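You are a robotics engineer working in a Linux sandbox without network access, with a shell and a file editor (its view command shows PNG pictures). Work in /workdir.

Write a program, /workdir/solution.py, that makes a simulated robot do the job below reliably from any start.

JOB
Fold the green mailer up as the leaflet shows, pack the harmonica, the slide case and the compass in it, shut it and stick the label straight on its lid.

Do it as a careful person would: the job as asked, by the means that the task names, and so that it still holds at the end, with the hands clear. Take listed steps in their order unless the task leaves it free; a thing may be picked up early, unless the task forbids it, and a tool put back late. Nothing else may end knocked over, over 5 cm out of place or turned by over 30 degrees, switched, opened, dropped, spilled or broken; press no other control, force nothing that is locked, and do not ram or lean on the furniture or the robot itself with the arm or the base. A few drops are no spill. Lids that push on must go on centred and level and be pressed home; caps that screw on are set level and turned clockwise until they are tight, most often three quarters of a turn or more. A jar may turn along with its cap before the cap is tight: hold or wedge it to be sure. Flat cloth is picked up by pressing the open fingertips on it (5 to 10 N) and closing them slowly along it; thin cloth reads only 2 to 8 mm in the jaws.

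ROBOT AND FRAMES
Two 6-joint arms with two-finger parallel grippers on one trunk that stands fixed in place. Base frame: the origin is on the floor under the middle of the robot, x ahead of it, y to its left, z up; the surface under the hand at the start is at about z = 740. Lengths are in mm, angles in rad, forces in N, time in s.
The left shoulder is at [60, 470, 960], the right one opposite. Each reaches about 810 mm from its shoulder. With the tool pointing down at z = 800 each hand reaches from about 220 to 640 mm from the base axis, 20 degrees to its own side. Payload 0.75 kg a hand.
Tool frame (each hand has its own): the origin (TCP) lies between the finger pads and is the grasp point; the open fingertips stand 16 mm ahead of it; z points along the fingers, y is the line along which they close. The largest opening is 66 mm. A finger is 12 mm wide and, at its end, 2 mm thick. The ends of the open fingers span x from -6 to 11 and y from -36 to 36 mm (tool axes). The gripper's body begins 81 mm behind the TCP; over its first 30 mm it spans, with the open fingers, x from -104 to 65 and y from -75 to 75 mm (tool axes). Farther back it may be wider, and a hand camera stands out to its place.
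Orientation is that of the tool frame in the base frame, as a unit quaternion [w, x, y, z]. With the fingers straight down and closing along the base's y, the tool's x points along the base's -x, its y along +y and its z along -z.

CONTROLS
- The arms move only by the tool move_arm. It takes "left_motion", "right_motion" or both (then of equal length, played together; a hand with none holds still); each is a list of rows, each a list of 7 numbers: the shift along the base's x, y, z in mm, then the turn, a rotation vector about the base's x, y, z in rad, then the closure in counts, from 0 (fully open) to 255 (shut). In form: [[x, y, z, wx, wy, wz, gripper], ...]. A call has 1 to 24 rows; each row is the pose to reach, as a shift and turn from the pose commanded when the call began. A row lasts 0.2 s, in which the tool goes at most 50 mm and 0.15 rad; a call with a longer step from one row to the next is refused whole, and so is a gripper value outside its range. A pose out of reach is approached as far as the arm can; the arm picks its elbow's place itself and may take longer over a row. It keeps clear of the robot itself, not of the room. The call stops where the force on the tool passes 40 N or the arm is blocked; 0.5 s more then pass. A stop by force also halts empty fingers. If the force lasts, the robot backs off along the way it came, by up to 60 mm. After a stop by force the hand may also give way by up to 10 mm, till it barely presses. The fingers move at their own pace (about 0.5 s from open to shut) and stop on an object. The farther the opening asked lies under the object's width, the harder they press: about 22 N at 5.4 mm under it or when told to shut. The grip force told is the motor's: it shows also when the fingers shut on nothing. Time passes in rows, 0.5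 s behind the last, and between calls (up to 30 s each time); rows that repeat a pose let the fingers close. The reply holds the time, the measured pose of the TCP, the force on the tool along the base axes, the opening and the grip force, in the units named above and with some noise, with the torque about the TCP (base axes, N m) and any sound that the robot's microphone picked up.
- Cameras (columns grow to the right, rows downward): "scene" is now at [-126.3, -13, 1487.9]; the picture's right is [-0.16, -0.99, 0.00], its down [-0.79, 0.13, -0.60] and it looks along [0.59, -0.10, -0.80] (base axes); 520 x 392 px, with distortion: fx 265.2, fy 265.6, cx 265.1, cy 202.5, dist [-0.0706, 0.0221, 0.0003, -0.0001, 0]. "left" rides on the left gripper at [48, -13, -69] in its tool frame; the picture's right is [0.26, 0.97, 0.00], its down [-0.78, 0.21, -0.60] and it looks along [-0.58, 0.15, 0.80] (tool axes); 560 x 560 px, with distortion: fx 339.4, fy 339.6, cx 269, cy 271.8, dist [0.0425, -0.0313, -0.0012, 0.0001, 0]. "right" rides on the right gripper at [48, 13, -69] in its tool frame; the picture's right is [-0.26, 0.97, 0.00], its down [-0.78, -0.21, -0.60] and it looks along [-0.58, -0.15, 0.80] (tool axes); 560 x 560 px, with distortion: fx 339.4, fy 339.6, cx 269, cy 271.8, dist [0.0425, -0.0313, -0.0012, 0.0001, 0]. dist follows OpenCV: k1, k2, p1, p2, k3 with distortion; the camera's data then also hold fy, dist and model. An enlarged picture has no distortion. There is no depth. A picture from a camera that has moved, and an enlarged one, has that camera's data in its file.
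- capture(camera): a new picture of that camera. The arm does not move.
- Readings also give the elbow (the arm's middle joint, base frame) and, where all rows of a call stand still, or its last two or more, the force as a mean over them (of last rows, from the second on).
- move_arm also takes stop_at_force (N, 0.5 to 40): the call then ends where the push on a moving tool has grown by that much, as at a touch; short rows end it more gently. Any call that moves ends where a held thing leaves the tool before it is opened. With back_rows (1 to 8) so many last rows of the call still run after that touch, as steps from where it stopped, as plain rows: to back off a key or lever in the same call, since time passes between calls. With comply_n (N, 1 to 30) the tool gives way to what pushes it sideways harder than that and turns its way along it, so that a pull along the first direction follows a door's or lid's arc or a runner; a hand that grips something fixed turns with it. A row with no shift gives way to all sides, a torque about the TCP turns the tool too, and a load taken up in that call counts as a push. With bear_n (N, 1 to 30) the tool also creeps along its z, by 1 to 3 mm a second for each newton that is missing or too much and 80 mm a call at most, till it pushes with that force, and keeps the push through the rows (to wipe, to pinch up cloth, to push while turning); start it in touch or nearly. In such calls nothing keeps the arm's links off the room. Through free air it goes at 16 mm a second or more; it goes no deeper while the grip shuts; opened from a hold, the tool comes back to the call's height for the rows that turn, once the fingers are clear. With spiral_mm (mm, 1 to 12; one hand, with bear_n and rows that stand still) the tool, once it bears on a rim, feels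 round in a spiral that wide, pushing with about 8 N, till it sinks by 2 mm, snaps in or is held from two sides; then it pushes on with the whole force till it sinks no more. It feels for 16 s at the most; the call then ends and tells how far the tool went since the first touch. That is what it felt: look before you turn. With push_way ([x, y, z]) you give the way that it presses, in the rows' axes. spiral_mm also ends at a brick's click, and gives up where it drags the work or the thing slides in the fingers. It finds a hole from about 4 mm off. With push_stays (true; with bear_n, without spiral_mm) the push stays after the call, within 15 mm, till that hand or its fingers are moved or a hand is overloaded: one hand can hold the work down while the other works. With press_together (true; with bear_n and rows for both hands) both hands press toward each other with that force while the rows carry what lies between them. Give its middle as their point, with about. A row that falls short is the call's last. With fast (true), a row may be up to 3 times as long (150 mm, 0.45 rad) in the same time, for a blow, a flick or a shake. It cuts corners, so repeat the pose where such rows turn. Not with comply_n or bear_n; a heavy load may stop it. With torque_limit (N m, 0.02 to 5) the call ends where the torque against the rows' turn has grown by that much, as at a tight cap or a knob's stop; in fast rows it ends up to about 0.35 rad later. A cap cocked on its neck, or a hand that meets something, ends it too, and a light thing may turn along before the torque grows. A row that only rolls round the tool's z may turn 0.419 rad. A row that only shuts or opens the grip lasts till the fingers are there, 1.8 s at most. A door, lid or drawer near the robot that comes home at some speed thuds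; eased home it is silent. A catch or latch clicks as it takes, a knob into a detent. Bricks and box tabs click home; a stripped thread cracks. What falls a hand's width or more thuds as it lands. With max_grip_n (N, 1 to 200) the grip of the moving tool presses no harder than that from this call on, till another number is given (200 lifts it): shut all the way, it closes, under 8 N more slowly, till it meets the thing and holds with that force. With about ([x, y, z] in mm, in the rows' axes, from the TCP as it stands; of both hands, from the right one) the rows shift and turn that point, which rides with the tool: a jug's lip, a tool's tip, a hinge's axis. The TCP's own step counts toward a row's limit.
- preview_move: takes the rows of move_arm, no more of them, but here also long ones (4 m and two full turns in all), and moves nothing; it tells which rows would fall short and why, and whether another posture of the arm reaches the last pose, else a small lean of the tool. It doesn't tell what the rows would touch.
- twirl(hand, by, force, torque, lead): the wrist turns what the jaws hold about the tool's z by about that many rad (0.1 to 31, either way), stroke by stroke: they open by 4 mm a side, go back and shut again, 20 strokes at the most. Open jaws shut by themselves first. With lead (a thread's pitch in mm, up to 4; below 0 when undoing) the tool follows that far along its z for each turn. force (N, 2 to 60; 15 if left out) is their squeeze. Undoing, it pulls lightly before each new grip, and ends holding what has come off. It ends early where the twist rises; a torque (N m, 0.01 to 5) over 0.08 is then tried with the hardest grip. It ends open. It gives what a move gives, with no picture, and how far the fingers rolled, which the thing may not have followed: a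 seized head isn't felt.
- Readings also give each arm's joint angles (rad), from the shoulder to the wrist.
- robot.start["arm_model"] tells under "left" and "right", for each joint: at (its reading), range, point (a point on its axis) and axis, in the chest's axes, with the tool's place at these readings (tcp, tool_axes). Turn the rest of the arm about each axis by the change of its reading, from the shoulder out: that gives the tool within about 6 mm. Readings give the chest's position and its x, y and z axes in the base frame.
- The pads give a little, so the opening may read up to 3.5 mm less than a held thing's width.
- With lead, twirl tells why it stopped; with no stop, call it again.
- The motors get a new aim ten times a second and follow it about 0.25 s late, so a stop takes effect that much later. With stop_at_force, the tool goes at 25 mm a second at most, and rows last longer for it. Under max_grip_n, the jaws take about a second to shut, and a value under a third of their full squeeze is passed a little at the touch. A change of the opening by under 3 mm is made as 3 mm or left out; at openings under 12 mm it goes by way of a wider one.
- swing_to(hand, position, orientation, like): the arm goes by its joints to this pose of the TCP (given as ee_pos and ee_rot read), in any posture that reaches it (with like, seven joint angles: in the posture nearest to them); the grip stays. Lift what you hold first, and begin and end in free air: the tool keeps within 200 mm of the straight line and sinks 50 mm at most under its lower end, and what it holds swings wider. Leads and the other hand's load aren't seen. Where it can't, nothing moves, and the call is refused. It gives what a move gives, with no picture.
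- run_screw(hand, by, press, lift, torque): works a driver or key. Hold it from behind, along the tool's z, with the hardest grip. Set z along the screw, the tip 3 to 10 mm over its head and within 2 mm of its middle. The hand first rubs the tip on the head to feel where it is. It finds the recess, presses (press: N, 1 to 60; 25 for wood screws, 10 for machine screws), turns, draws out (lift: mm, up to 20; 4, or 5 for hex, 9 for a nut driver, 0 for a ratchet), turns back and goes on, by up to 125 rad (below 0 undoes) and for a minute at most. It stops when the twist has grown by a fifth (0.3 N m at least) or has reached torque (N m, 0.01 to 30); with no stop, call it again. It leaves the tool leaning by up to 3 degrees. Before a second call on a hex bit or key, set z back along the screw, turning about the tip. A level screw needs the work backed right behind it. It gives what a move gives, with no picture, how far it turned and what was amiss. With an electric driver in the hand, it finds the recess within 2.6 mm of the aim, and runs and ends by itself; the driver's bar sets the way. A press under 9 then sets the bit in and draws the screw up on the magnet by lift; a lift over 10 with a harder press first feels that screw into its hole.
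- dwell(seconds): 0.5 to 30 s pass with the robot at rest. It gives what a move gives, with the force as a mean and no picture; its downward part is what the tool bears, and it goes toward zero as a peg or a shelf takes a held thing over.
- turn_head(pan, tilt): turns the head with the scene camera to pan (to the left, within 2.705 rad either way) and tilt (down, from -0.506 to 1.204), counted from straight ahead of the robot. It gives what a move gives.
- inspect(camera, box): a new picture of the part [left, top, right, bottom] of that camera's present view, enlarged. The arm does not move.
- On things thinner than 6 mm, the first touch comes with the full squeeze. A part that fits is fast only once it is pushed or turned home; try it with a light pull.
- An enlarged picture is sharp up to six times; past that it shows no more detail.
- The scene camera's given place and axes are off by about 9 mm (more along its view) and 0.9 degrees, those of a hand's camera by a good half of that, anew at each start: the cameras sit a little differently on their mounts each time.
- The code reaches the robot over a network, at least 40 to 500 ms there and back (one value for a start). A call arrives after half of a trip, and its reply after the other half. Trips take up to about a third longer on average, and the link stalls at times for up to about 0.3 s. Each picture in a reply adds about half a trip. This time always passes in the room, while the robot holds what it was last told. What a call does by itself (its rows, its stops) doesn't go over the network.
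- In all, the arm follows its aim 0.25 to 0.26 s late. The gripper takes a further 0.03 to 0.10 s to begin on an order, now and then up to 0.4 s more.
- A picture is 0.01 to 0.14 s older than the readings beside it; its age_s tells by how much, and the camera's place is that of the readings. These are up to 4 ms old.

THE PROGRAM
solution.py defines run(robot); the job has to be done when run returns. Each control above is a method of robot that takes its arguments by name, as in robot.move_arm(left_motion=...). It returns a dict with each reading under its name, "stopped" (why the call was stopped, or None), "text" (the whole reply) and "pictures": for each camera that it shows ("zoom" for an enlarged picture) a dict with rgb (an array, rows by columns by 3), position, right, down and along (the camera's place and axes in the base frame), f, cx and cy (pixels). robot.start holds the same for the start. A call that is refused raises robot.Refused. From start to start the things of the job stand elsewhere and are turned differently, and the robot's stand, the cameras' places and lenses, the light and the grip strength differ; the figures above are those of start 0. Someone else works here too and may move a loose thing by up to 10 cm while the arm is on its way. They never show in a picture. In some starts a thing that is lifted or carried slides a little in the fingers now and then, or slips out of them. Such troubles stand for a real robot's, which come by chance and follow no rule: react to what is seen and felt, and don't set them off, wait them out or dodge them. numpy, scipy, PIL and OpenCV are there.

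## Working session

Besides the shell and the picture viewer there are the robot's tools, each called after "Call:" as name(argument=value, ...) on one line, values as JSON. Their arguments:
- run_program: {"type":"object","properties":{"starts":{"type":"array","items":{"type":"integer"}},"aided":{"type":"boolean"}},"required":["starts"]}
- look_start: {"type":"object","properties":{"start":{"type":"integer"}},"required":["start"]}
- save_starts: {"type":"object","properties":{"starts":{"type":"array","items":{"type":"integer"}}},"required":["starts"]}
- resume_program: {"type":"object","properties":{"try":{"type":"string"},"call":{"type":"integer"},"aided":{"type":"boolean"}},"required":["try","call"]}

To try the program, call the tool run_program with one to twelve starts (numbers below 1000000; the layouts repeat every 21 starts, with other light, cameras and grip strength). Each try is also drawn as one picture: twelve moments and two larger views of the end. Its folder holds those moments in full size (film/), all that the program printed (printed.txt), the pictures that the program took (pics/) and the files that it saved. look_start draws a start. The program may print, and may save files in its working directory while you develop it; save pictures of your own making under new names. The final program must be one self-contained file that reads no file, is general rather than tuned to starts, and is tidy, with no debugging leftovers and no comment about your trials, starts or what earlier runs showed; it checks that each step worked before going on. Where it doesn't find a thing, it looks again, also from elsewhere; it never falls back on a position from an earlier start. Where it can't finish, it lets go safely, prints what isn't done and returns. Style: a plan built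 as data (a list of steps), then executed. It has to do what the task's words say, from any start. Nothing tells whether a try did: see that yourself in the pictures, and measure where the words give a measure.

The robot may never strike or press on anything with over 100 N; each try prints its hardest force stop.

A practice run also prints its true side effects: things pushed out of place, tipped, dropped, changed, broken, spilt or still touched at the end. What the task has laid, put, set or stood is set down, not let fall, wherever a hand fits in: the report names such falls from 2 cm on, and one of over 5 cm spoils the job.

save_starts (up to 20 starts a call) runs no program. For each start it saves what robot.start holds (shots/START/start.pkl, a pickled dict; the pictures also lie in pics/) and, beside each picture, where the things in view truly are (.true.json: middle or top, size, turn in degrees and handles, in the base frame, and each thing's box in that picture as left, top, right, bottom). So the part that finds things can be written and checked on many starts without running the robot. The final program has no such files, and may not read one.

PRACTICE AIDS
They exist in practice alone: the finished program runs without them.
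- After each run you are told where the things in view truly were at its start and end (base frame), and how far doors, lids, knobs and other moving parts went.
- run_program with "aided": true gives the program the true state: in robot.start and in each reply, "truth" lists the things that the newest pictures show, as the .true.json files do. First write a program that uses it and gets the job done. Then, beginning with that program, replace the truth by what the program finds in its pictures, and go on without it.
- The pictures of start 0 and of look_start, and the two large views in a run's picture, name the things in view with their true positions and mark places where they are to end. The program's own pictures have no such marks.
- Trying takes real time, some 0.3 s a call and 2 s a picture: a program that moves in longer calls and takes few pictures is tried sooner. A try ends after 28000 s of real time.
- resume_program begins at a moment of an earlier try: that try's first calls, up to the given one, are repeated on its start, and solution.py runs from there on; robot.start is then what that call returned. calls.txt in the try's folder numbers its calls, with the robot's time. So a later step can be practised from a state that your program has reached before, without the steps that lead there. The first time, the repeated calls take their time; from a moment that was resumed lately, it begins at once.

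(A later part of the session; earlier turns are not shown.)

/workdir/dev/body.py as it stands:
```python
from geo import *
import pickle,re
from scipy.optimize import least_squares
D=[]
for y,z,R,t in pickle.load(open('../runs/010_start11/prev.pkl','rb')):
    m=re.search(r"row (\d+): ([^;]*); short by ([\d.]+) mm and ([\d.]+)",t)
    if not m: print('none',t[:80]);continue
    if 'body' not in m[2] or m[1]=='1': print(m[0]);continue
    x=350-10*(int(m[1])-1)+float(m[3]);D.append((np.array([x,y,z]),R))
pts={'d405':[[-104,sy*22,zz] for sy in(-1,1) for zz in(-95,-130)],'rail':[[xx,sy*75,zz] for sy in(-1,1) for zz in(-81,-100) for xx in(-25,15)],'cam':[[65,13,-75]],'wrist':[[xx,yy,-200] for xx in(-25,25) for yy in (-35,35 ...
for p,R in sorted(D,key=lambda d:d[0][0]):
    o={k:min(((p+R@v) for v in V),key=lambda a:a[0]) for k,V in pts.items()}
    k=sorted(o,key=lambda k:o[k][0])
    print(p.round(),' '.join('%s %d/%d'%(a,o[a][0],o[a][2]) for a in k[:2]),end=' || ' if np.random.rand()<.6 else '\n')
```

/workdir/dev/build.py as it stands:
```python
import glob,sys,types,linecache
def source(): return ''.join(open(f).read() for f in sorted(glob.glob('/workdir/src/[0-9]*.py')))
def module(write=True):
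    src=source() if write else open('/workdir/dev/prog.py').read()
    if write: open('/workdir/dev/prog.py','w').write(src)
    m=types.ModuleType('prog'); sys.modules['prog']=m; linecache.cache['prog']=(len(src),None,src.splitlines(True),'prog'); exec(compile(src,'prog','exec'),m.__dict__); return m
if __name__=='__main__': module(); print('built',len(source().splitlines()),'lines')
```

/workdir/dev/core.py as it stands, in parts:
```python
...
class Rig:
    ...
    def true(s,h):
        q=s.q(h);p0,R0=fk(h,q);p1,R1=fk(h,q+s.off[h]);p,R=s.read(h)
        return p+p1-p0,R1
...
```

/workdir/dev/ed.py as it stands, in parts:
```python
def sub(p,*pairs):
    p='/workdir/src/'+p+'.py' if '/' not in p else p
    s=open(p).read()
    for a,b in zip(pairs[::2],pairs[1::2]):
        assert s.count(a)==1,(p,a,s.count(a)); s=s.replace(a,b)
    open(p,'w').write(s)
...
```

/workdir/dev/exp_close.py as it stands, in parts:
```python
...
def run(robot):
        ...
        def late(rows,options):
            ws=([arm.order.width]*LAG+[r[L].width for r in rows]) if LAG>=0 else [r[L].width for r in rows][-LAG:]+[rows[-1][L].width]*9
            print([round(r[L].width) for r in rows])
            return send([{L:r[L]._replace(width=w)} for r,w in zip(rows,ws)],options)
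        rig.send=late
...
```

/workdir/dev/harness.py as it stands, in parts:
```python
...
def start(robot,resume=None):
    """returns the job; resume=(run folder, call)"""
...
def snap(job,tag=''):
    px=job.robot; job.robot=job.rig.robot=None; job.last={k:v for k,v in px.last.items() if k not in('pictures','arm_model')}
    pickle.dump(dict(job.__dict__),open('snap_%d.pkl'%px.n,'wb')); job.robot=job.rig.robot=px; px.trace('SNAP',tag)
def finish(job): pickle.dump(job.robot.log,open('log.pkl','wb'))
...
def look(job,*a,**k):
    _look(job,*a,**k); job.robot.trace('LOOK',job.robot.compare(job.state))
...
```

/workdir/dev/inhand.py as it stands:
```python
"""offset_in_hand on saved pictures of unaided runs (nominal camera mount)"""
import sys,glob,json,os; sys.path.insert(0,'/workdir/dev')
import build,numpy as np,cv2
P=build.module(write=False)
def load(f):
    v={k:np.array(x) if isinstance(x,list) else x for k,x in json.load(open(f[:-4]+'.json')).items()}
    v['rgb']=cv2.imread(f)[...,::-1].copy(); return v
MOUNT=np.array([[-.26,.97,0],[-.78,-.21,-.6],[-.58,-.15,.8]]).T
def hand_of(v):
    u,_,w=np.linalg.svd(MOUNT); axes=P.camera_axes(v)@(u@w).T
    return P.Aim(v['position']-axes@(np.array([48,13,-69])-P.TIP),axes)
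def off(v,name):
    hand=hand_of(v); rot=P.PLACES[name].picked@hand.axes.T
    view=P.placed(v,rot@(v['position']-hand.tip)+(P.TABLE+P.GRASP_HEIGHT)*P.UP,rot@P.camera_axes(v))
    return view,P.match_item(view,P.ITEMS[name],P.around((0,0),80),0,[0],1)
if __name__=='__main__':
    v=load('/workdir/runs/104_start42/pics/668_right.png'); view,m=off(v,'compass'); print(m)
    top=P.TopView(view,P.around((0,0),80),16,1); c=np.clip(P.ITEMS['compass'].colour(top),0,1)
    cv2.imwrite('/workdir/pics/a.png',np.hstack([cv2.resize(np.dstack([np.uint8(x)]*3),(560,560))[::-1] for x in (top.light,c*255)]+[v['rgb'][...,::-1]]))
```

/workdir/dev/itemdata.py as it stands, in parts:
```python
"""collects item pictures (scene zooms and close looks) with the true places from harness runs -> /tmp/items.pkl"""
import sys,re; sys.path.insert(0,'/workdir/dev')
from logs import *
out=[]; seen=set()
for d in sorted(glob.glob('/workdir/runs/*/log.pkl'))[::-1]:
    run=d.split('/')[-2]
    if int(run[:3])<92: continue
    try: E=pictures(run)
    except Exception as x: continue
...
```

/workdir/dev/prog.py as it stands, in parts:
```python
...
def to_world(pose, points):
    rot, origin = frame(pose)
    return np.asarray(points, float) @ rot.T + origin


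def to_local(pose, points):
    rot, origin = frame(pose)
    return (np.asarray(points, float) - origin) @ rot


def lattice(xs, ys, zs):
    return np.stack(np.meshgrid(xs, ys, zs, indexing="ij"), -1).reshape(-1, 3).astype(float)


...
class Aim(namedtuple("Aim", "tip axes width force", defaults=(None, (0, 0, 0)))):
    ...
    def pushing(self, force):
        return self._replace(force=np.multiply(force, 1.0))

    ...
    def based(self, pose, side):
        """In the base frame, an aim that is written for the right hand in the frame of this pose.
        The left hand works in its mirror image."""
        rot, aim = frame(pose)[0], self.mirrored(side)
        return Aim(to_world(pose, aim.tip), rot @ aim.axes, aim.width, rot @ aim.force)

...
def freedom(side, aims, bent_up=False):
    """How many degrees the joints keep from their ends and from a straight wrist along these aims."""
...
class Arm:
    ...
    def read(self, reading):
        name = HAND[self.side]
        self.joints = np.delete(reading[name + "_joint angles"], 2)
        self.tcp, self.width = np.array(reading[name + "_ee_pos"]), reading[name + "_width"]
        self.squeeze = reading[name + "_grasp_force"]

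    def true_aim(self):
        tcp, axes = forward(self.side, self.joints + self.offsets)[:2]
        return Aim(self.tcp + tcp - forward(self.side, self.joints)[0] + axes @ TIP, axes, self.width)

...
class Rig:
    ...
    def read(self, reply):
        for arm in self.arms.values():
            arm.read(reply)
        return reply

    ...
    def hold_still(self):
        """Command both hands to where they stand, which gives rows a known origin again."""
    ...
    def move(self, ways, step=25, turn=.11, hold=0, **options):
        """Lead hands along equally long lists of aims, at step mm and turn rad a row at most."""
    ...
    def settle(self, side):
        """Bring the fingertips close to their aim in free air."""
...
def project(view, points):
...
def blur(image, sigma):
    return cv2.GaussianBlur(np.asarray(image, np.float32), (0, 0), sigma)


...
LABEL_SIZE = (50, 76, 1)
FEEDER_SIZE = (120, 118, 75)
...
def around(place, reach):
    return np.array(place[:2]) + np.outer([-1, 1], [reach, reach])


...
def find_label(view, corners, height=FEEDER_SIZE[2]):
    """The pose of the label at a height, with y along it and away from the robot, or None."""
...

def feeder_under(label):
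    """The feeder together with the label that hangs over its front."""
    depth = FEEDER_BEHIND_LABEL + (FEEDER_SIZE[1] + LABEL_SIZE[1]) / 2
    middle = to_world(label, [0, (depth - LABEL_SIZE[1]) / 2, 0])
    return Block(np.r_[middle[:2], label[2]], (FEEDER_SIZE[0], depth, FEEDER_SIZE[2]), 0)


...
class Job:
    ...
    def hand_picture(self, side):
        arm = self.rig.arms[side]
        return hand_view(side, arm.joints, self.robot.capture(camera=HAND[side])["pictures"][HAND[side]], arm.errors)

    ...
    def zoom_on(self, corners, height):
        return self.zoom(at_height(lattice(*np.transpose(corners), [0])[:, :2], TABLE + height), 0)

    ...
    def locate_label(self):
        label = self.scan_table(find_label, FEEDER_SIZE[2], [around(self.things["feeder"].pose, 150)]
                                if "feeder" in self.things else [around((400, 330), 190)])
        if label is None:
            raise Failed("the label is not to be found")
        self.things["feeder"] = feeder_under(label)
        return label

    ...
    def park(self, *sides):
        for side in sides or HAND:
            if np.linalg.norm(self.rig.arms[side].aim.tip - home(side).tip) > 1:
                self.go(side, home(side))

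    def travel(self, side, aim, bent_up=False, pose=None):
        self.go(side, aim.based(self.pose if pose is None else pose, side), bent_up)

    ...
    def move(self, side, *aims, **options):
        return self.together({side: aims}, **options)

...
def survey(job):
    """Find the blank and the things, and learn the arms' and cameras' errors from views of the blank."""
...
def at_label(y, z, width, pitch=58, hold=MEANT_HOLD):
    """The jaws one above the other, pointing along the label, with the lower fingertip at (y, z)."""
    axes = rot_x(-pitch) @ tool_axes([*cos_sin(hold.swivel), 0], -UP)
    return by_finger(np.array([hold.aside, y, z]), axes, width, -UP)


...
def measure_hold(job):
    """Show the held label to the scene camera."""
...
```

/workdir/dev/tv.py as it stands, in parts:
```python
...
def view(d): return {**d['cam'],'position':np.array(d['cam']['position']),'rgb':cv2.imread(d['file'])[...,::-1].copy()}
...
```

Call:
resume_program(try="111_start115", call=632, aided=true)

```text
start 115: the program ran to its end; ended at 1221 s after 2 calls; force stops 0; side effects: ml label is still touched; picture: runs/122_start115/film.png
truly, at the start (base frame, mm): green mailer middle [373.0, 12.0, 741.0], turned -66.0 degrees; harmonica middle [580.0, -503.0, 757.0], turned -156.0 degrees; green mailer inside top [376.0, 14.0, 743.0], turned -66.0 degrees; slide case middle [539.0, -336.0, 756.0], turned -155.0 degrees; compass middle [531.0, -430.0, 756.0], turned -179.0 degrees; label middle [452.0, 373.0, 815.0], turned -104.0 degrees; green mailer front wall middle [295.0, -23.0, 741.0], turned to 0.0 degrees (shut 90.0, open 0.0); green mailer back wall middle [451.0, 47.0, 741.0], turned to -0.0 degrees (shut 90.0, open 0.0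); green mailer left outer wall middle [320.0, 128.0, 741.0], turned to -0.0 degrees (shut 90.0, open 0.0); green mailer left front ear middle [247.0, 86.0, 741.0], turned to -0.0 degrees (shut 90.0, open 0.0); green mailer left back ear middle [400.0, 156.0, 741.0], turned to 0.0 degrees (shut 90.0, open 0.0); green mailer left wall top middle [307.0, 158.0, 741.0], turned to 0.0 degrees (shut 90.0, open 0.0); green mailer right outer wall middle [425.0, -104.0, 741.0], turned to -0.0 degrees (shut 90.0, open 0.0); green mailer left inner wall middle [294.0, 187.0, 741.0], turned to 0.0 degrees (shut 90.0, open 0.0); green mailer right front ear middle [345.0, -132.0, 741.0], turned to -0.0 degrees (shut 90.0, open 0.0); green mailer right back ear middle [499.0, -62.0, 741.0], turned to 0.0 degrees (shut 90.0, open 0.0)
truly, at the end (base frame, mm): label middle [451.0, 374.0, 827.0], turned -104.0 degrees; label feeder middle [496.0, 362.0, 777.0], turned -104.0 degrees; green mailer left wall top middle [405.0, 105.0, 800.0], turned to 80.7 degrees (shut 90.0, open 0.0); green mailer left outer wall middle [405.0, 109.0, 771.0], turned to 89.6 degrees (shut 90.0, open 0.0); green mailer left inner wall middle [405.0, 102.0, 772.0], turned to 98.5 degrees (shut 90.0, open 0.0); green mailer lid middle [410.0, 10.0, 797.0], turned to 91.4 degrees (shut 90.0, open 0.0); green mailer back wall middle [465.0, 13.0, 771.0], turned to 91.0 degrees (shut 90.0, open 0.0); keepsake board middle [550.0, -423.0, 744.0], turned -159.0 degrees; green mailer front wall middle [353.0, 8.0, 770.0], turned to 89.3 degrees (shut 90.0, open 0.0); green mailer right wall top middle [414.0, -85.0, 799.0], turned to 93.7 degrees (shut 90.0, open 0.0)
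truly, parts that move: green mailer front wall turns from 90 (shut) to 0 (open) degrees: 0 at the start, 0 to 89.3 on the way, 89.3 at the end; green mailer back wall turns from 90 (shut) to 0 (open) degrees: -0 at the start, -0 to 91 on the way, 91 at the end; green mailer left outer wall turns from 90 (shut) to 0 (open) degrees: -0 at the start, -0 to 89.6 on the way, 89.6 at the end; green mailer left front ear turns from 90 (shut) to 0 (open) degrees: -0 at the start, -0 to -0 on the way, -0 at the end; green mailer left back ear turns from 90 (shut) to 0 (open) degrees: 0 at the start, 0 to 0 on the way, 0 at the end; green mailer left wall top turns from 90 (shut) to 0 (open) degrees: 0 at the start, 0 to 80.7 on the way, 80.7 at the end; green mailer right outer wall turns from 90 (shut) to 0 (open) degrees: -0 at the start, -0 to -0 on the way, -0 at the end; green mailer left inner wall turns from 90 (shut) to 0 (open) degrees: 0 at the start, 0 to 98.5 on the way, 98.5 at the end
tip [ 0.3 -8.2 88.7] [ 0.  -7.5 90.2]
[40, 33, 26, 20, 15, 10, 5, 0, 0, 0, 0, 0]
shut 67 true [451.0, 374.0, 827.0] -104.0 31 [814.0, 840.0] lower tip [  1.6 -28.1  90.8] 0.0
```

```bash
cd /workdir && sed -i 's/^LAG=.*/LAG=0/' solution.py
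```

```text
(no output)
```

Call:
resume_program(try="111_start115", call=632, aided=true)

```text
start 115: the program ran to its end; ended at 1219 s after 2 calls; force stops 0; side effects: none; picture: runs/123_start115/film.png
truly, at the start (base frame, mm): green mailer middle [373.0, 12.0, 741.0], turned -66.0 degrees; harmonica middle [580.0, -503.0, 757.0], turned -156.0 degrees; green mailer inside top [376.0, 14.0, 743.0], turned -66.0 degrees; slide case middle [539.0, -336.0, 756.0], turned -155.0 degrees; compass middle [531.0, -430.0, 756.0], turned -179.0 degrees; label middle [452.0, 373.0, 815.0], turned -104.0 degrees; green mailer front wall middle [295.0, -23.0, 741.0], turned to 0.0 degrees (shut 90.0, open 0.0); green mailer back wall middle [451.0, 47.0, 741.0], turned to -0.0 degrees (shut 90.0, open 0.0); green mailer left outer wall middle [320.0, 128.0, 741.0], turned to -0.0 degrees (shut 90.0, open 0.0); green mailer left front ear middle [247.0, 86.0, 741.0], turned to -0.0 degrees (shut 90.0, open 0.0); green mailer left back ear middle [400.0, 156.0, 741.0], turned to 0.0 degrees (shut 90.0, open 0.0); green mailer left wall top middle [307.0, 158.0, 741.0], turned to 0.0 degrees (shut 90.0, open 0.0); green mailer right outer wall middle [425.0, -104.0, 741.0], turned to -0.0 degrees (shut 90.0, open 0.0); green mailer left inner wall middle [294.0, 187.0, 741.0], turned to 0.0 degrees (shut 90.0, open 0.0); green mailer right front ear middle [345.0, -132.0, 741.0], turned to -0.0 degrees (shut 90.0, open 0.0); green mailer right back ear middle [499.0, -62.0, 741.0], turned to 0.0 degrees (shut 90.0, open 0.0)
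truly, at the end (base frame, mm): label middle [476.0, 368.0, 815.0], turned -105.0 degrees; label feeder middle [496.0, 362.0, 777.0], turned -104.0 degrees; green mailer left wall top middle [405.0, 105.0, 800.0], turned to 80.7 degrees (shut 90.0, open 0.0); green mailer left outer wall middle [405.0, 109.0, 771.0], turned to 89.6 degrees (shut 90.0, open 0.0); green mailer left inner wall middle [405.0, 102.0, 772.0], turned to 98.5 degrees (shut 90.0, open 0.0); green mailer lid middle [410.0, 10.0, 797.0], turned to 91.4 degrees (shut 90.0, open 0.0); keepsake board middle [550.0, -423.0, 744.0], turned -159.0 degrees; green mailer front wall middle [353.0, 8.0, 770.0], turned to 89.3 degrees (shut 90.0, open 0.0); green mailer right wall top middle [414.0, -85.0, 799.0], turned to 93.7 degrees (shut 90.0, open 0.0)
truly, parts that move: green mailer front wall turns from 90 (shut) to 0 (open) degrees: 0 at the start, 0 to 89.3 on the way, 89.3 at the end; green mailer back wall turns from 90 (shut) to 0 (open) degrees: -0 at the start, -0 to 91 on the way, 91 at the end; green mailer left outer wall turns from 90 (shut) to 0 (open) degrees: -0 at the start, -0 to 89.6 on the way, 89.6 at the end; green mailer left front ear turns from 90 (shut) to 0 (open) degrees: -0 at the start, -0 to -0 on the way, -0 at the end; green mailer left back ear turns from 90 (shut) to 0 (open) degrees: 0 at the start, 0 to 0 on the way, 0 at the end; green mailer left wall top turns from 90 (shut) to 0 (open) degrees: 0 at the start, 0 to 80.7 on the way, 80.7 at the end; green mailer right outer wall turns from 90 (shut) to 0 (open) degrees: -0 at the start, -0 to -0 on the way, -0 at the end; green mailer left inner wall turns from 90 (shut) to 0 (open) degrees: 0 at the start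, 0 to 98.5 on the way, 98.5 at the end
tip [ 0.3 -8.2 88.7] [ 0.  -7.5 90.2]
[40, 33, 26, 20, 15, 10, 5, 0, 0, 0, 0, 0]
shut 67 true [476.0, 368.0, 815.0] -105.0 0 [815.0, 816.0] lower tip [  1.1 -28.7  86.1] 0.0
```

```bash
cd /workdir && python3 - <<'E'
import re
s=open('dev/exp_close.py').read().replace('LAG=2','LAG=0').replace("            print([round(r[L].width) for r in rows])\n","")
open('dev/exp_close.py','w').write(s)
open('dev/body.py','w').write('''import sys,re
s=open('/workdir/dev/exp_close.py').read()
s=re.sub(r'#BODY.*#END',lambda m:sys.argv[2].replace('\\n','\\n        '),s,flags=re.S).replace('LAG=0','LAG='+sys.argv[1])
open('/workdir/solution.py','w').write(s)
''')
E
python3 dev/body.py 0 "for a in ((-27,79,40),(-27,80,33),(-27,81,26),(-27,82,20),(-27.2,83.5,15),(-27.5,85,10),(-27.7,86.5,5),(-28,88,0)): job.move(L,A(*a),pose=label,step=4,max_grip_n=20); see(a)"
```

```text
(no output)
```

Call:
resume_program(try="111_start115", call=632, aided=true)

```text
start 115: the program ran to its end; ended at 1227 s after 16 calls; force stops 0; side effects: none; picture: runs/124_start115/film.png
truly, at the start (base frame, mm): green mailer middle [373.0, 12.0, 741.0], turned -66.0 degrees; harmonica middle [580.0, -503.0, 757.0], turned -156.0 degrees; green mailer inside top [376.0, 14.0, 743.0], turned -66.0 degrees; slide case middle [539.0, -336.0, 756.0], turned -155.0 degrees; compass middle [531.0, -430.0, 756.0], turned -179.0 degrees; label middle [452.0, 373.0, 815.0], turned -104.0 degrees; green mailer front wall middle [295.0, -23.0, 741.0], turned to 0.0 degrees (shut 90.0, open 0.0); green mailer back wall middle [451.0, 47.0, 741.0], turned to -0.0 degrees (shut 90.0, open 0.0); green mailer left outer wall middle [320.0, 128.0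, 741.0], turned to -0.0 degrees (shut 90.0, open 0.0); green mailer left front ear middle [247.0, 86.0, 741.0], turned to -0.0 degrees (shut 90.0, open 0.0); green mailer left back ear middle [400.0, 156.0, 741.0], turned to 0.0 degrees (shut 90.0, open 0.0); green mailer left wall top middle [307.0, 158.0, 741.0], turned to 0.0 degrees (shut 90.0, open 0.0); green mailer right outer wall middle [425.0, -104.0, 741.0], turned to -0.0 degrees (shut 90.0, open 0.0); green mailer left inner wall middle [294.0, 187.0, 741.0], turned to 0.0 degrees (shut 90.0, open 0.0); green mailer right front ear middle [345.0, -132.0, 741.0], turned to -0.0 degrees (shut 90.0, open 0.0); green mailer right back ear middle [499.0, -62.0, 741.0], turned to 0.0 degrees (shut 90.0, open 0.0)
truly, at the end (base frame, mm): label middle [465.0, 371.0, 815.0], turned -106.0 degrees; label feeder middle [496.0, 362.0, 777.0], turned -104.0 degrees; green mailer left wall top middle [405.0, 105.0, 800.0], turned to 80.7 degrees (shut 90.0, open 0.0); green mailer left outer wall middle [405.0, 109.0, 771.0], turned to 89.6 degrees (shut 90.0, open 0.0); green mailer left inner wall middle [405.0, 102.0, 772.0], turned to 98.5 degrees (shut 90.0, open 0.0); green mailer lid middle [410.0, 10.0, 797.0], turned to 91.4 degrees (shut 90.0, open 0.0); keepsake board middle [550.0, -423.0, 744.0], turned -159.0 degrees; green mailer front wall middle [353.0, 8.0, 770.0], turned to 89.3 degrees (shut 90.0, open 0.0); green mailer right wall top middle [414.0, -85.0, 799.0], turned to 93.7 degrees (shut 90.0, open 0.0)
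truly, parts that move: green mailer front wall turns from 90 (shut) to 0 (open) degrees: 0 at the start, 0 to 89.3 on the way, 89.3 at the end; green mailer back wall turns from 90 (shut) to 0 (open) degrees: -0 at the start, -0 to 91 on the way, 91 at the end; green mailer left outer wall turns from 90 (shut) to 0 (open) degrees: -0 at the start, -0 to 89.6 on the way, 89.6 at the end; green mailer left front ear turns from 90 (shut) to 0 (open) degrees: -0 at the start, -0 to -0 on the way, -0 at the end; green mailer left back ear turns from 90 (shut) to 0 (open) degrees: 0 at the start, 0 to 0 on the way, 0 at the end; green mailer left wall top turns from 90 (shut) to 0 (open) degrees: 0 at the start, 0 to 80.7 on the way, 80.7 at the end; green mailer right outer wall turns from 90 (shut) to 0 (open) degrees: -0 at the start, -0 to -0 on the way, -0 at the end; green mailer left inner wall turns from 90 (shut) to 0 (open) degrees: 0 at the start, 0 to 98.5 on the way, 98.5 at the end
tip [ 0.3 -8.2 88.7] [ 0.  -7.5 90.2]
(-27, 79, 40) 67 true [465.0, 371.0, 815.0] -106.0 0 [815.0, 816.0] lower tip [ -1.1 -28.2  77.2] 40.0
(-27, 80, 33) 69 true [465.0, 371.0, 815.0] -106.0 0 [815.0, 816.0] lower tip [ -0.4 -28.   77.4] 34.0
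(-27, 81, 26) 71 true [465.0, 371.0, 815.0] -106.0 0 [815.0, 816.0] lower tip [  0.3 -27.5  79.3] 25.1
(-27, 82, 20) 73 true [465.0, 371.0, 815.0] -106.0 0 [815.0, 816.0] lower tip [  1.7 -28.2  80.4] 20.1
(-27.2, 83.5, 15) 75 true [465.0, 371.0, 815.0] -106.0 0 [815.0, 816.0] lower tip [  1.5 -27.1  81.6] 15.1
(-27.5, 85, 10) 77 true [465.0, 371.0, 815.0] -106.0 0 [815.0, 816.0] lower tip [  1.1 -28.3  82.9] 10.0
(-27.7, 86.5, 5) 79 true [465.0, 371.0, 815.0] -106.0 0 [815.0, 816.0] lower tip [  0.7 -27.5  84.7] 4.2
(-28, 88, 0) 81 true [465.0, 371.0, 815.0] -106.0 0 [815.0, 816.0] lower tip [  1.6 -28.4  86.2] 0.0
```

```bash
cd /workdir && python3 - <<'E'
import cv2,glob,numpy as np
fs=sorted(glob.glob(sorted(glob.glob('/workdir/runs/1*_start115'))[-1]+'/pics/*left.png'))[-8:]
ims=[cv2.resize(cv2.imread(f)[90:370,140:420],(420,420)) for f in fs]
cv2.imwrite('/workdir/pics/a.png',np.vstack([np.hstack(ims[:4]),np.hstack(ims[4:])]))
E
```

```text
(no output)
```

View /workdir/pics/a.png

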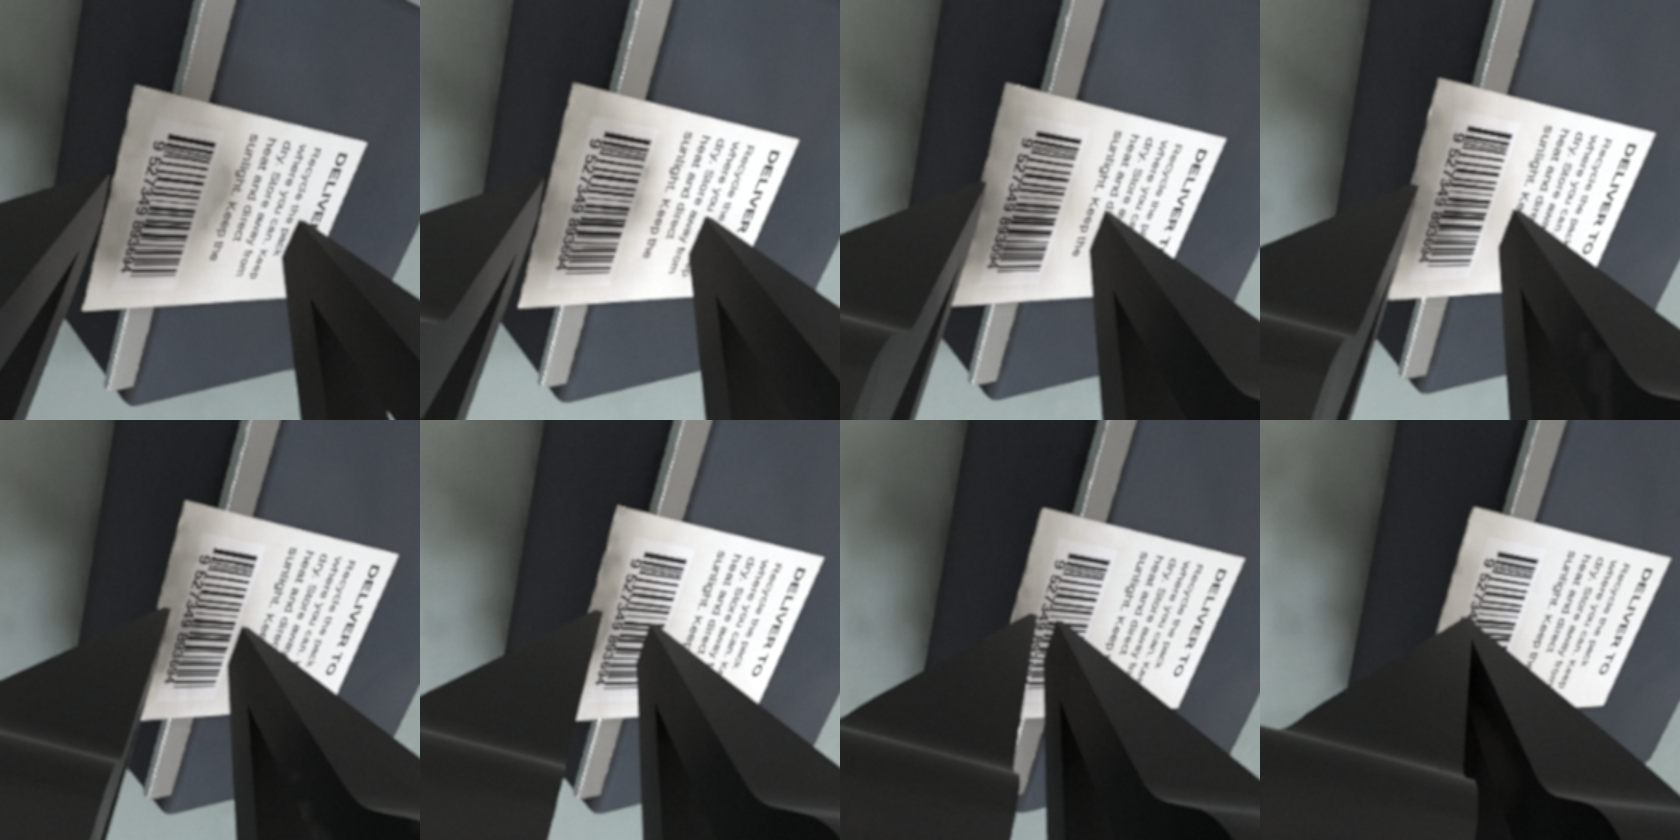

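```bash
cd /workdir; cat > dev/labelreach.py <<'E'
import sys,glob,json; sys.path.insert(0,'/workdir/dev')
import build,numpy as np
P=build.module(write=False); L=P.LEFT
labs={}
for f in glob.glob('/workdir/shots/*/pics/*scene.true.json'):
    s=int(f.split('/')[3])%21; d=json.load(open(f)); d=d if isinstance(d,list) else d.get('things',d)
    for t in d:
        if t['name']=='label': labs[s]=np.array([*t['centre'][:2],np.radians(t['yaw'])])
if __name__=='__main__':
  ps=(0,10,15,20,25,30,35,40,45,50,58); print('pitch',ps)
  for s,p in sorted(labs.items()):
    row=[]
    for pitch in ps:
        aims=[P.at_label(y,z,w,pitch).based(p,L) for y,z,w in ((-55,120,30),(-55,65,30),(-24,70,30),(-28,80,0),(-32,130,0))]
        row.append('%3d/%3d'%tuple(P.freedom(L,aims,b) for b in (False,True)))
    print('%2d'%s,np.round([p[0],p[1],np.degrees(p[2])]).astype(int),' '.join(row))
E
python3 dev/labelreach.py
```

```text
pitch (0, 10, 15, 20, 25, 30, 35, 40, 45, 50, 58)
 0 [400 259 -92]  22/ 14  30/ 25  34/ 30  38/ 35  39/ 39  40/ 40  41/ 35  42/ 26  43/ 17  41/  7  39/-15
 1 [363 381 -98]   9/  0   8/  8   8/  8   8/  8   8/  8  10/ 10  11/ 11  13/ 13  15/ 15  17/  5  22/-25
 3 [419 265 -90]  22/ 15  30/ 25  34/ 30  37/ 36  41/ 41  42/ 42  43/ 34  44/ 25  43/ 15  41/  5  40/-13
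 4 [ 338  381 -100]   6/  2   6/  6   5/  5   4/  4   5/  5   6/  6   7/  7   9/  9  11/ 11  13/  4  17/-28
 5 [343 278 -92]  22/ 14  31/ 23  31/ 28  31/ 31  31/ 31  32/ 32  33/ 33  33/ 32  34/ 23  36/ 14  38/ -1
 6 [358 344 -56]  21/  6  28/ 13  31/ 16  35/ 20  38/ 23  41/ 26  44/ 29  47/ 32  49/ 29  49/ 23  50/ 13
 7 [359 285 -89]  22/ 14  31/ 23  33/ 28  33/ 32  33/ 33  34/ 34  35/ 35  35/ 31  36/ 22  38/ 13  40/ -1
 8 [357 317 -99]  18/  9  18/ 18  18/ 18  18/ 18  19/ 19  20/ 20  21/ 21  22/ 22  24/ 21  26/  9  30/-23
 9 [396 296 -65]  20/  8  27/ 16  30/ 19  33/ 23  36/ 26  39/ 30  41/ 33  44/ 29  46/ 23  47/ 16  49/  6
10 [ 452  373 -104]  13/ -7  16/  8  16/ 16  17/ 17  19/ 19  21/ 21  23/ 23  25/ 25  21/ 21  19/ -3  17/-10
11 [367 372 -97]  12/  3  11/ 11  10/ 10  10/ 10  11/ 11  12/ 12  14/ 14  15/ 15  17/ 17  19/  6  24/-24
12 [355 336 -85]  21/ 14  27/ 23  27/ 27  26/ 26  27/ 27  27/ 27  28/ 28  28/ 28  29/ 24  31/ 14  34/ -1
13 [ 370  364 -105]   6/ -7   6/  5   6/  6   6/  6   7/  7   9/  9  11/ 11  12/ 12  15/ 15  17/  2  21/-24
14 [ 415  301 -103]  19/  6  22/ 18  22/ 22  22/ 22  24/ 24  25/ 25  27/ 27  29/ 29  31/ 17  29/  1  27/-13
15 [365 407 -98]   3/ -7   4/  4   4/  4   4/  4   4/  4   6/  6   8/  8  10/ 10  12/ 12  14/  2  19/-26
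16 [403 354 -85]  21/ 12  27/ 23  26/ 26  27/ 27  27/ 27  28/ 28  29/ 29  30/ 30  32/ 20  34/  9  35/-20
17 [348 353 -55]  21/  6  28/ 13  32/ 16  35/ 20  39/ 23  42/ 26  45/ 29  47/ 32  47/ 31  47/ 25  48/ 14
18 [363 324 -82]  22/ 14  31/ 23  32/ 27  32/ 31  32/ 32  33/ 33  33/ 33  34/ 32  35/ 24  36/ 15  38/  0
19 [ 339  392 -100]   3/  0   4/  4   3/  3   2/  2   3/  3   4/  4   6/  6   7/  7   9/  9  11/  3  16/-28
```

```bash
cd /workdir && cat > dev/exp_loose.py <<'E'
import sys; sys.path.insert(0,'/workdir/dev')
from harness import *
L=P.LEFT; UP=P.UP
PITCH=40
def A(y,z,w,p=PITCH): return P.at_label(y,z,w,p)
def run(robot):
    job=start(robot,('112_start115',65)); px=job.robot; rig=job.rig; arm=rig.arms[L]
    rig.read(robot.start); arm.order=arm.order._replace(width=0); rig.hold_still(); job.state.update(x=410,y=10,yaw=-90)
    def see(tag):
        v=job.hand_picture(L); t=px.T['label']; a=arm.true_aim()
        print(tag,px.n,'true',t.get('centre'),t.get('yaw'),t.get('tilt'),t['foot_top_z'],px.T['label feeder']['centre'],'lower tip',P.to_local(label,a.tip-a.axes[:,1]*np.sign(a.axes[2,1])*arm.width/2),arm.width)
    try:
        job.park(); label=job.locate_label()
        job.travel(L,A(-55,150,0),pose=label); job.move(L,A(20,110,0),A(20,84,0),pose=label,step=15)
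        job.move(L,A(20,76,0),A(20,76,0).pushing(-3*UP),pose=label,step=3); see('down')
        job.move(L,A(-5,76,0).pushing(-3*UP),pose=label,step=3); see('dragged')
        job.move(L,A(-5,76,0),A(-5,120,0),pose=label,step=10); job.park(); label=job.locate_label(); snap(job)
        job.travel(L,A(-55,150,40),pose=label)
        job.move(L,A(-55,120,40),A(-52,62,40),pose=label,step=20); rig.settle(L)
        job.move(L,A(-28,62,40),A(-26,72,40),pose=label,step=4); see('under')
        job.move(L,A(-26,76,20),A(-26,81,0),pose=label,step=3,hold=4,max_grip_n=20); see('shut')
        job.move(L,A(-32,105,0),A(-32,160,0),pose=label,step=6); see('up')
        print(np.array(P.measure_hold(job)))
    finally: finish(job)
E
cp dev/exp_loose.py solution.py
```

```text
(no output)
```

Call:
resume_program(try="111_start115", call=634, aided=true)

```text
start 115: the program crashed; ended at 1269 s after 33 calls; force stops 0; side effects: none; picture: runs/125_start115/film.png
truly, at the start (base frame, mm): green mailer middle [373.0, 12.0, 741.0], turned -66.0 degrees; harmonica middle [580.0, -503.0, 757.0], turned -156.0 degrees; green mailer inside top [376.0, 14.0, 743.0], turned -66.0 degrees; slide case middle [539.0, -336.0, 756.0], turned -155.0 degrees; compass middle [531.0, -430.0, 756.0], turned -179.0 degrees; label middle [452.0, 373.0, 815.0], turned -104.0 degrees; green mailer front wall middle [295.0, -23.0, 741.0], turned to 0.0 degrees (shut 90.0, open 0.0); green mailer back wall middle [451.0, 47.0, 741.0], turned to -0.0 degrees (shut 90.0, open 0.0); green mailer left outer wall middle [320.0, 128.0, 741.0], turned to -0.0 degrees (shut 90.0, open 0.0); green mailer left front ear middle [247.0, 86.0, 741.0], turned to -0.0 degrees (shut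 90.0, open 0.0); green mailer left back ear middle [400.0, 156.0, 741.0], turned to 0.0 degrees (shut 90.0, open 0.0); green mailer left wall top middle [307.0, 158.0, 741.0], turned to 0.0 degrees (shut 90.0, open 0.0); green mailer right outer wall middle [425.0, -104.0, 741.0], turned to -0.0 degrees (shut 90.0, open 0.0); green mailer left inner wall middle [294.0, 187.0, 741.0], turned to 0.0 degrees (shut 90.0, open 0.0); green mailer right front ear middle [345.0, -132.0, 741.0], turned to -0.0 degrees (shut 90.0, open 0.0); green mailer right back ear middle [499.0, -62.0, 741.0], turned to 0.0 degrees (shut 90.0, open 0.0)
truly, at the end (base frame, mm): label middle [479.0, 368.0, 815.0], turned -107.0 degrees; green mailer lid middle [410.0, 10.0, 797.0], turned to 91.4 degrees (shut 90.0, open 0.0); green mailer front wall middle [353.0, 8.0, 770.0], turned to 89.3 degrees (shut 90.0, open 0.0); green mailer right wall top middle [414.0, -85.0, 799.0], turned to 93.7 degrees (shut 90.0, open 0.0); green mailer left wall top middle [405.0, 105.0, 800.0], turned to 80.7 degrees (shut 90.0, open 0.0); green mailer right lid wing middle [414.0, -77.0, 776.0], turned to 89.4 degrees (shut 90.0, open 0.0); green mailer right inner wall middle [413.0, -81.0, 771.0], turned to 85.6 degrees (shut 90.0, open 0.0); green mailer left lid wing middle [406.0, 95.0, 776.0], turned to 96.3 degrees (shut 90.0, open 0.0); green mailer right outer wall middle [414.0, -88.0, 771.0], turned to 89.5 degrees (shut 90.0, open 0.0); green mailer left inner wall middle [405.0, 102.0, 772.0], turned to 98.5 degrees (shut 90.0, open 0.0); green mailer left outer wall middle [405.0, 109.0, 771.0], turned to 89.6 degrees (shut 90.0, open 0.0); green mailer back wall middle [465.0, 13.0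, 771.0], turned to 91.0 degrees (shut 90.0, open 0.0); keepsake board middle [550.0, -423.0, 744.0], turned -159.0 degrees
truly, parts that move: green mailer front wall turns from 90 (shut) to 0 (open) degrees: 0 at the start, 0 to 89.3 on the way, 89.3 at the end; green mailer back wall turns from 90 (shut) to 0 (open) degrees: -0 at the start, -0 to 91 on the way, 91 at the end; green mailer left outer wall turns from 90 (shut) to 0 (open) degrees: -0 at the start, -0 to 89.6 on the way, 89.6 at the end; green mailer left front ear turns from 90 (shut) to 0 (open) degrees: -0 at the start, -0 to -0 on the way, -0 at the end; green mailer left back ear turns from 90 (shut) to 0 (open) degrees: 0 at the start, 0 to 0 on the way, 0 at the end; green mailer left wall top turns from 90 (shut) to 0 (open) degrees: 0 at the start, 0 to 80.7 on the way, 80.7 at the end; green mailer right outer wall turns from 90 (shut) to 0 (open) degrees: -0 at the start, -0 to 89.5 on the way, 89.5 at the end; green mailer left inner wall turns from 90 (shut) to 0 (open) degrees: 0 at the start, 0 to 98.5 on the way, 98.5 at the end
down 77 true [477.0, 368.0, 815.0] -107.0 0 [815.0, 816.0] [496.0, 362.0, 777.0] lower tip [-0.7 18.5 77.6] 0.0
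dragged 79 true [477.0, 368.0, 815.0] -107.0 0 [815.0, 816.0] [496.0, 362.0, 777.0] lower tip [-0.1 -4.2 78. ] 0.0
under 91 true [477.0, 368.0, 815.0] -107.0 0 [815.0, 816.0] [496.0, 362.0, 777.0] lower tip [  0.3 -33.3  62.6] 40.6
shut 93 true [479.0, 368.0, 815.0] -107.0 0 [815.0, 816.0] [498.0, 362.0, 777.0] lower tip [  0.8 -35.2  69.6] 9.2
up 95 true [479.0, 368.0, 815.0] -107.0 0 [815.0, 816.0] [498.0, 362.0, 777.0] lower tip [  1.1 -32.2 158.3] 0.0
Traceback (most recent call last):
  File "solution.py", line 23, in run
    print(np.array(P.measure_hold(job)))
                   ~~~~~~~~~~~~~~^^^^^
  File "prog", line 1970, in measure_hold
    raise Failed("the label is not between the fingers")
prog.Failed: the label is not between the fingers
```

```bash
cd /workdir; cat dev/ed.py; cat > dev/overhang.py <<'E'
"""overhang() on the saved scene pictures of the label"""
import sys,glob,re; sys.path.insert(0,'/workdir/dev')
from inhand import P,load,np,cv2
out=[]
for run in sorted(glob.glob('/workdir/runs/11[01]_start*'))+sorted(glob.glob('/workdir/runs/10[3-9]_start*')):
    vals=[]
    for f in sorted(glob.glob(run+'/pics/*_zoom.json')):
        import json; j=json.load(open(f)); 
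        if j['cx']<650: continue
        v=load(f[:-5]+'.png'); l=P.find_label(v,P.around((400,330),190))
        if l is not None: vals.append(int(P.overhang(v,l)))
    out.append('%s %s'%(run.split('_start')[1],vals))
print('; '.join(out))
E
python3 - <<'E'
import sys; sys.path.insert(0,'dev')
from ed import *
sub('40_things','''def feeder_under(label):''','''def overhang(view, label):
    """How far the label stands over the feeder's front, told by where the dark top ends behind it."""
    ys = np.arange(LABEL_SIZE[1] / 2 + 8, FEEDER_SIZE[1])
    pixels = project(view, to_world(label, lattice([0], ys, [FEEDER_SIZE[2]])))
    light = map_coordinates(blur(view["rgb"], 1).mean(-1), pixels.T[::-1], order=1, mode="nearest")
    return ys[np.gradient(light).argmax()] + LABEL_SIZE[1] / 2 - FEEDER_SIZE[1]


def feeder_under(label):''')
E
python3 dev/build.py; python3 dev/overhang.py
```

```text
def sub(p,*pairs):
    p='/workdir/src/'+p+'.py' if '/' not in p else p
    s=open(p).read()
    for a,b in zip(pairs[::2],pairs[1::2]):
        assert s.count(a)==1,(p,a,s.count(a)); s=s.replace(a,b)
    open(p,'w').write(s)
def swap(p,a,b,new):
    """replace from marker a up to (not including) marker b; b=None: to the end"""
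    p='/workdir/src/'+p+'.py' if '/' not in p else p
    s=open(p).read(); i=s.index(a); j=s.index(b,i+1) if b else len(s)
    open(p,'w').write(s[:i]+new+s[j:])
built 2090 lines
100 [23, 23, 23]; 101 [21, 21, 21]; 102 [22, 22, 22]; 103 [19, 19, 19]; 104 [23, 23, 23]; 105 [25, 24]; 106 [18, 18, 18]; 107 [23, 23, 23]; 108 [22, 23]; 50 [25, 25, 25]; 109 [22, 22, 22]; 110 [20, 20]; 111 [19, 19, 19]; 112 [21, 21, 22]; 113 [19, 19, 19]; 114 [26, 26, 26]; 115 [21, 21, 20, -4, -4]; 116 [25, 25, 25]; 117 [21, 21, 21]; 118 [22, 22, 22]; 119 [21, 21, 20]; 120 [21, 21, 21]; 19 [18, 18, 19]; 22 [23, 23, 23]; 23 [21, 21, 21]; 25 [21, 21, 21]; 26 [21, 21]; 28 [23, 23, 23]; 36 [20, 20, 20]; 39 [21, 21, 21]; 20 [22, 22, 22]; 42 [21]; 43 [22, 22, 22]; 45 [21, 21, 21]; 47 [21, 21, 22]; 49 [24, 24, 24]; 51 [22, 22, 22]; 53 [18, 18, 18]; 26 [21, 21, 21]; 42 [21]; 44 [21, 21, 21]; 46 [22, 22, 22]; 48 [21, 21, 21]; 50 [25, 25, 22, 28, 25, 25, 22, 28, 25, 25, 22, 28]; 52 [27, 27, 27]; 54 [22, 23, 23]; 56 [21, 21, 21]; 58 [20, 20]; 58 []; 58 []; 58 []; 58 []
```

```bash
cd /workdir && cat > dev/exp_label.py <<'E'
import sys; sys.path.insert(0,'/workdir/dev')
from harness import *
L=P.LEFT
def A(y,z,w,p=42): return P.at_label(y,z,w,p)
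def run(robot):
    job=start(robot); px=job.robot; arm=job.rig.arms[L]
    try:
        P.survey(job); job.look(); label=job.locate_label(); snap(job,'label')
        print('overhang',P.overhang(job.zoom_on(P.around(label,130),75),label))
        def see(tag):
            v=job.hand_picture(L); s=P.find_label(v,P.around(label,130)); t=px.T['label']; a=arm.true_aim()
            print(tag,px.n,'seen',None if s is None else np.r_[P.to_local(label,[*s[:2],0])[:2],np.degrees(s[2]-label[2])],'tip',P.to_local(label,a.tip-a.axes[:,1]*np.sign(a.axes[2,1])*arm.width/2),t.get('centre'),t.get('tilt'))
        job.travel(L,A(-50,150,66),pose=label)
        job.move(L,A(-50,110,66),pose=label,step=20); see('110')
        job.move(L,A(-50,60,38),pose=label,step=20); job.rig.settle(L); see('60')
        job.move(L,A(-29,60,38),A(-25.5,72,38),pose=label,step=4); see('under')
        job.move(L,A(-25,76,20),A(-25,82,0),pose=label,step=3,hold=4,max_grip_n=20); see('shut')
        job.move(L,A(-30,105,0),A(-30,160,0),pose=label,step=6)
        print(np.array(P.measure_hold(job)))
    finally: finish(job)
E
cp dev/exp_label.py solution.py
```

```text
(no output)
```

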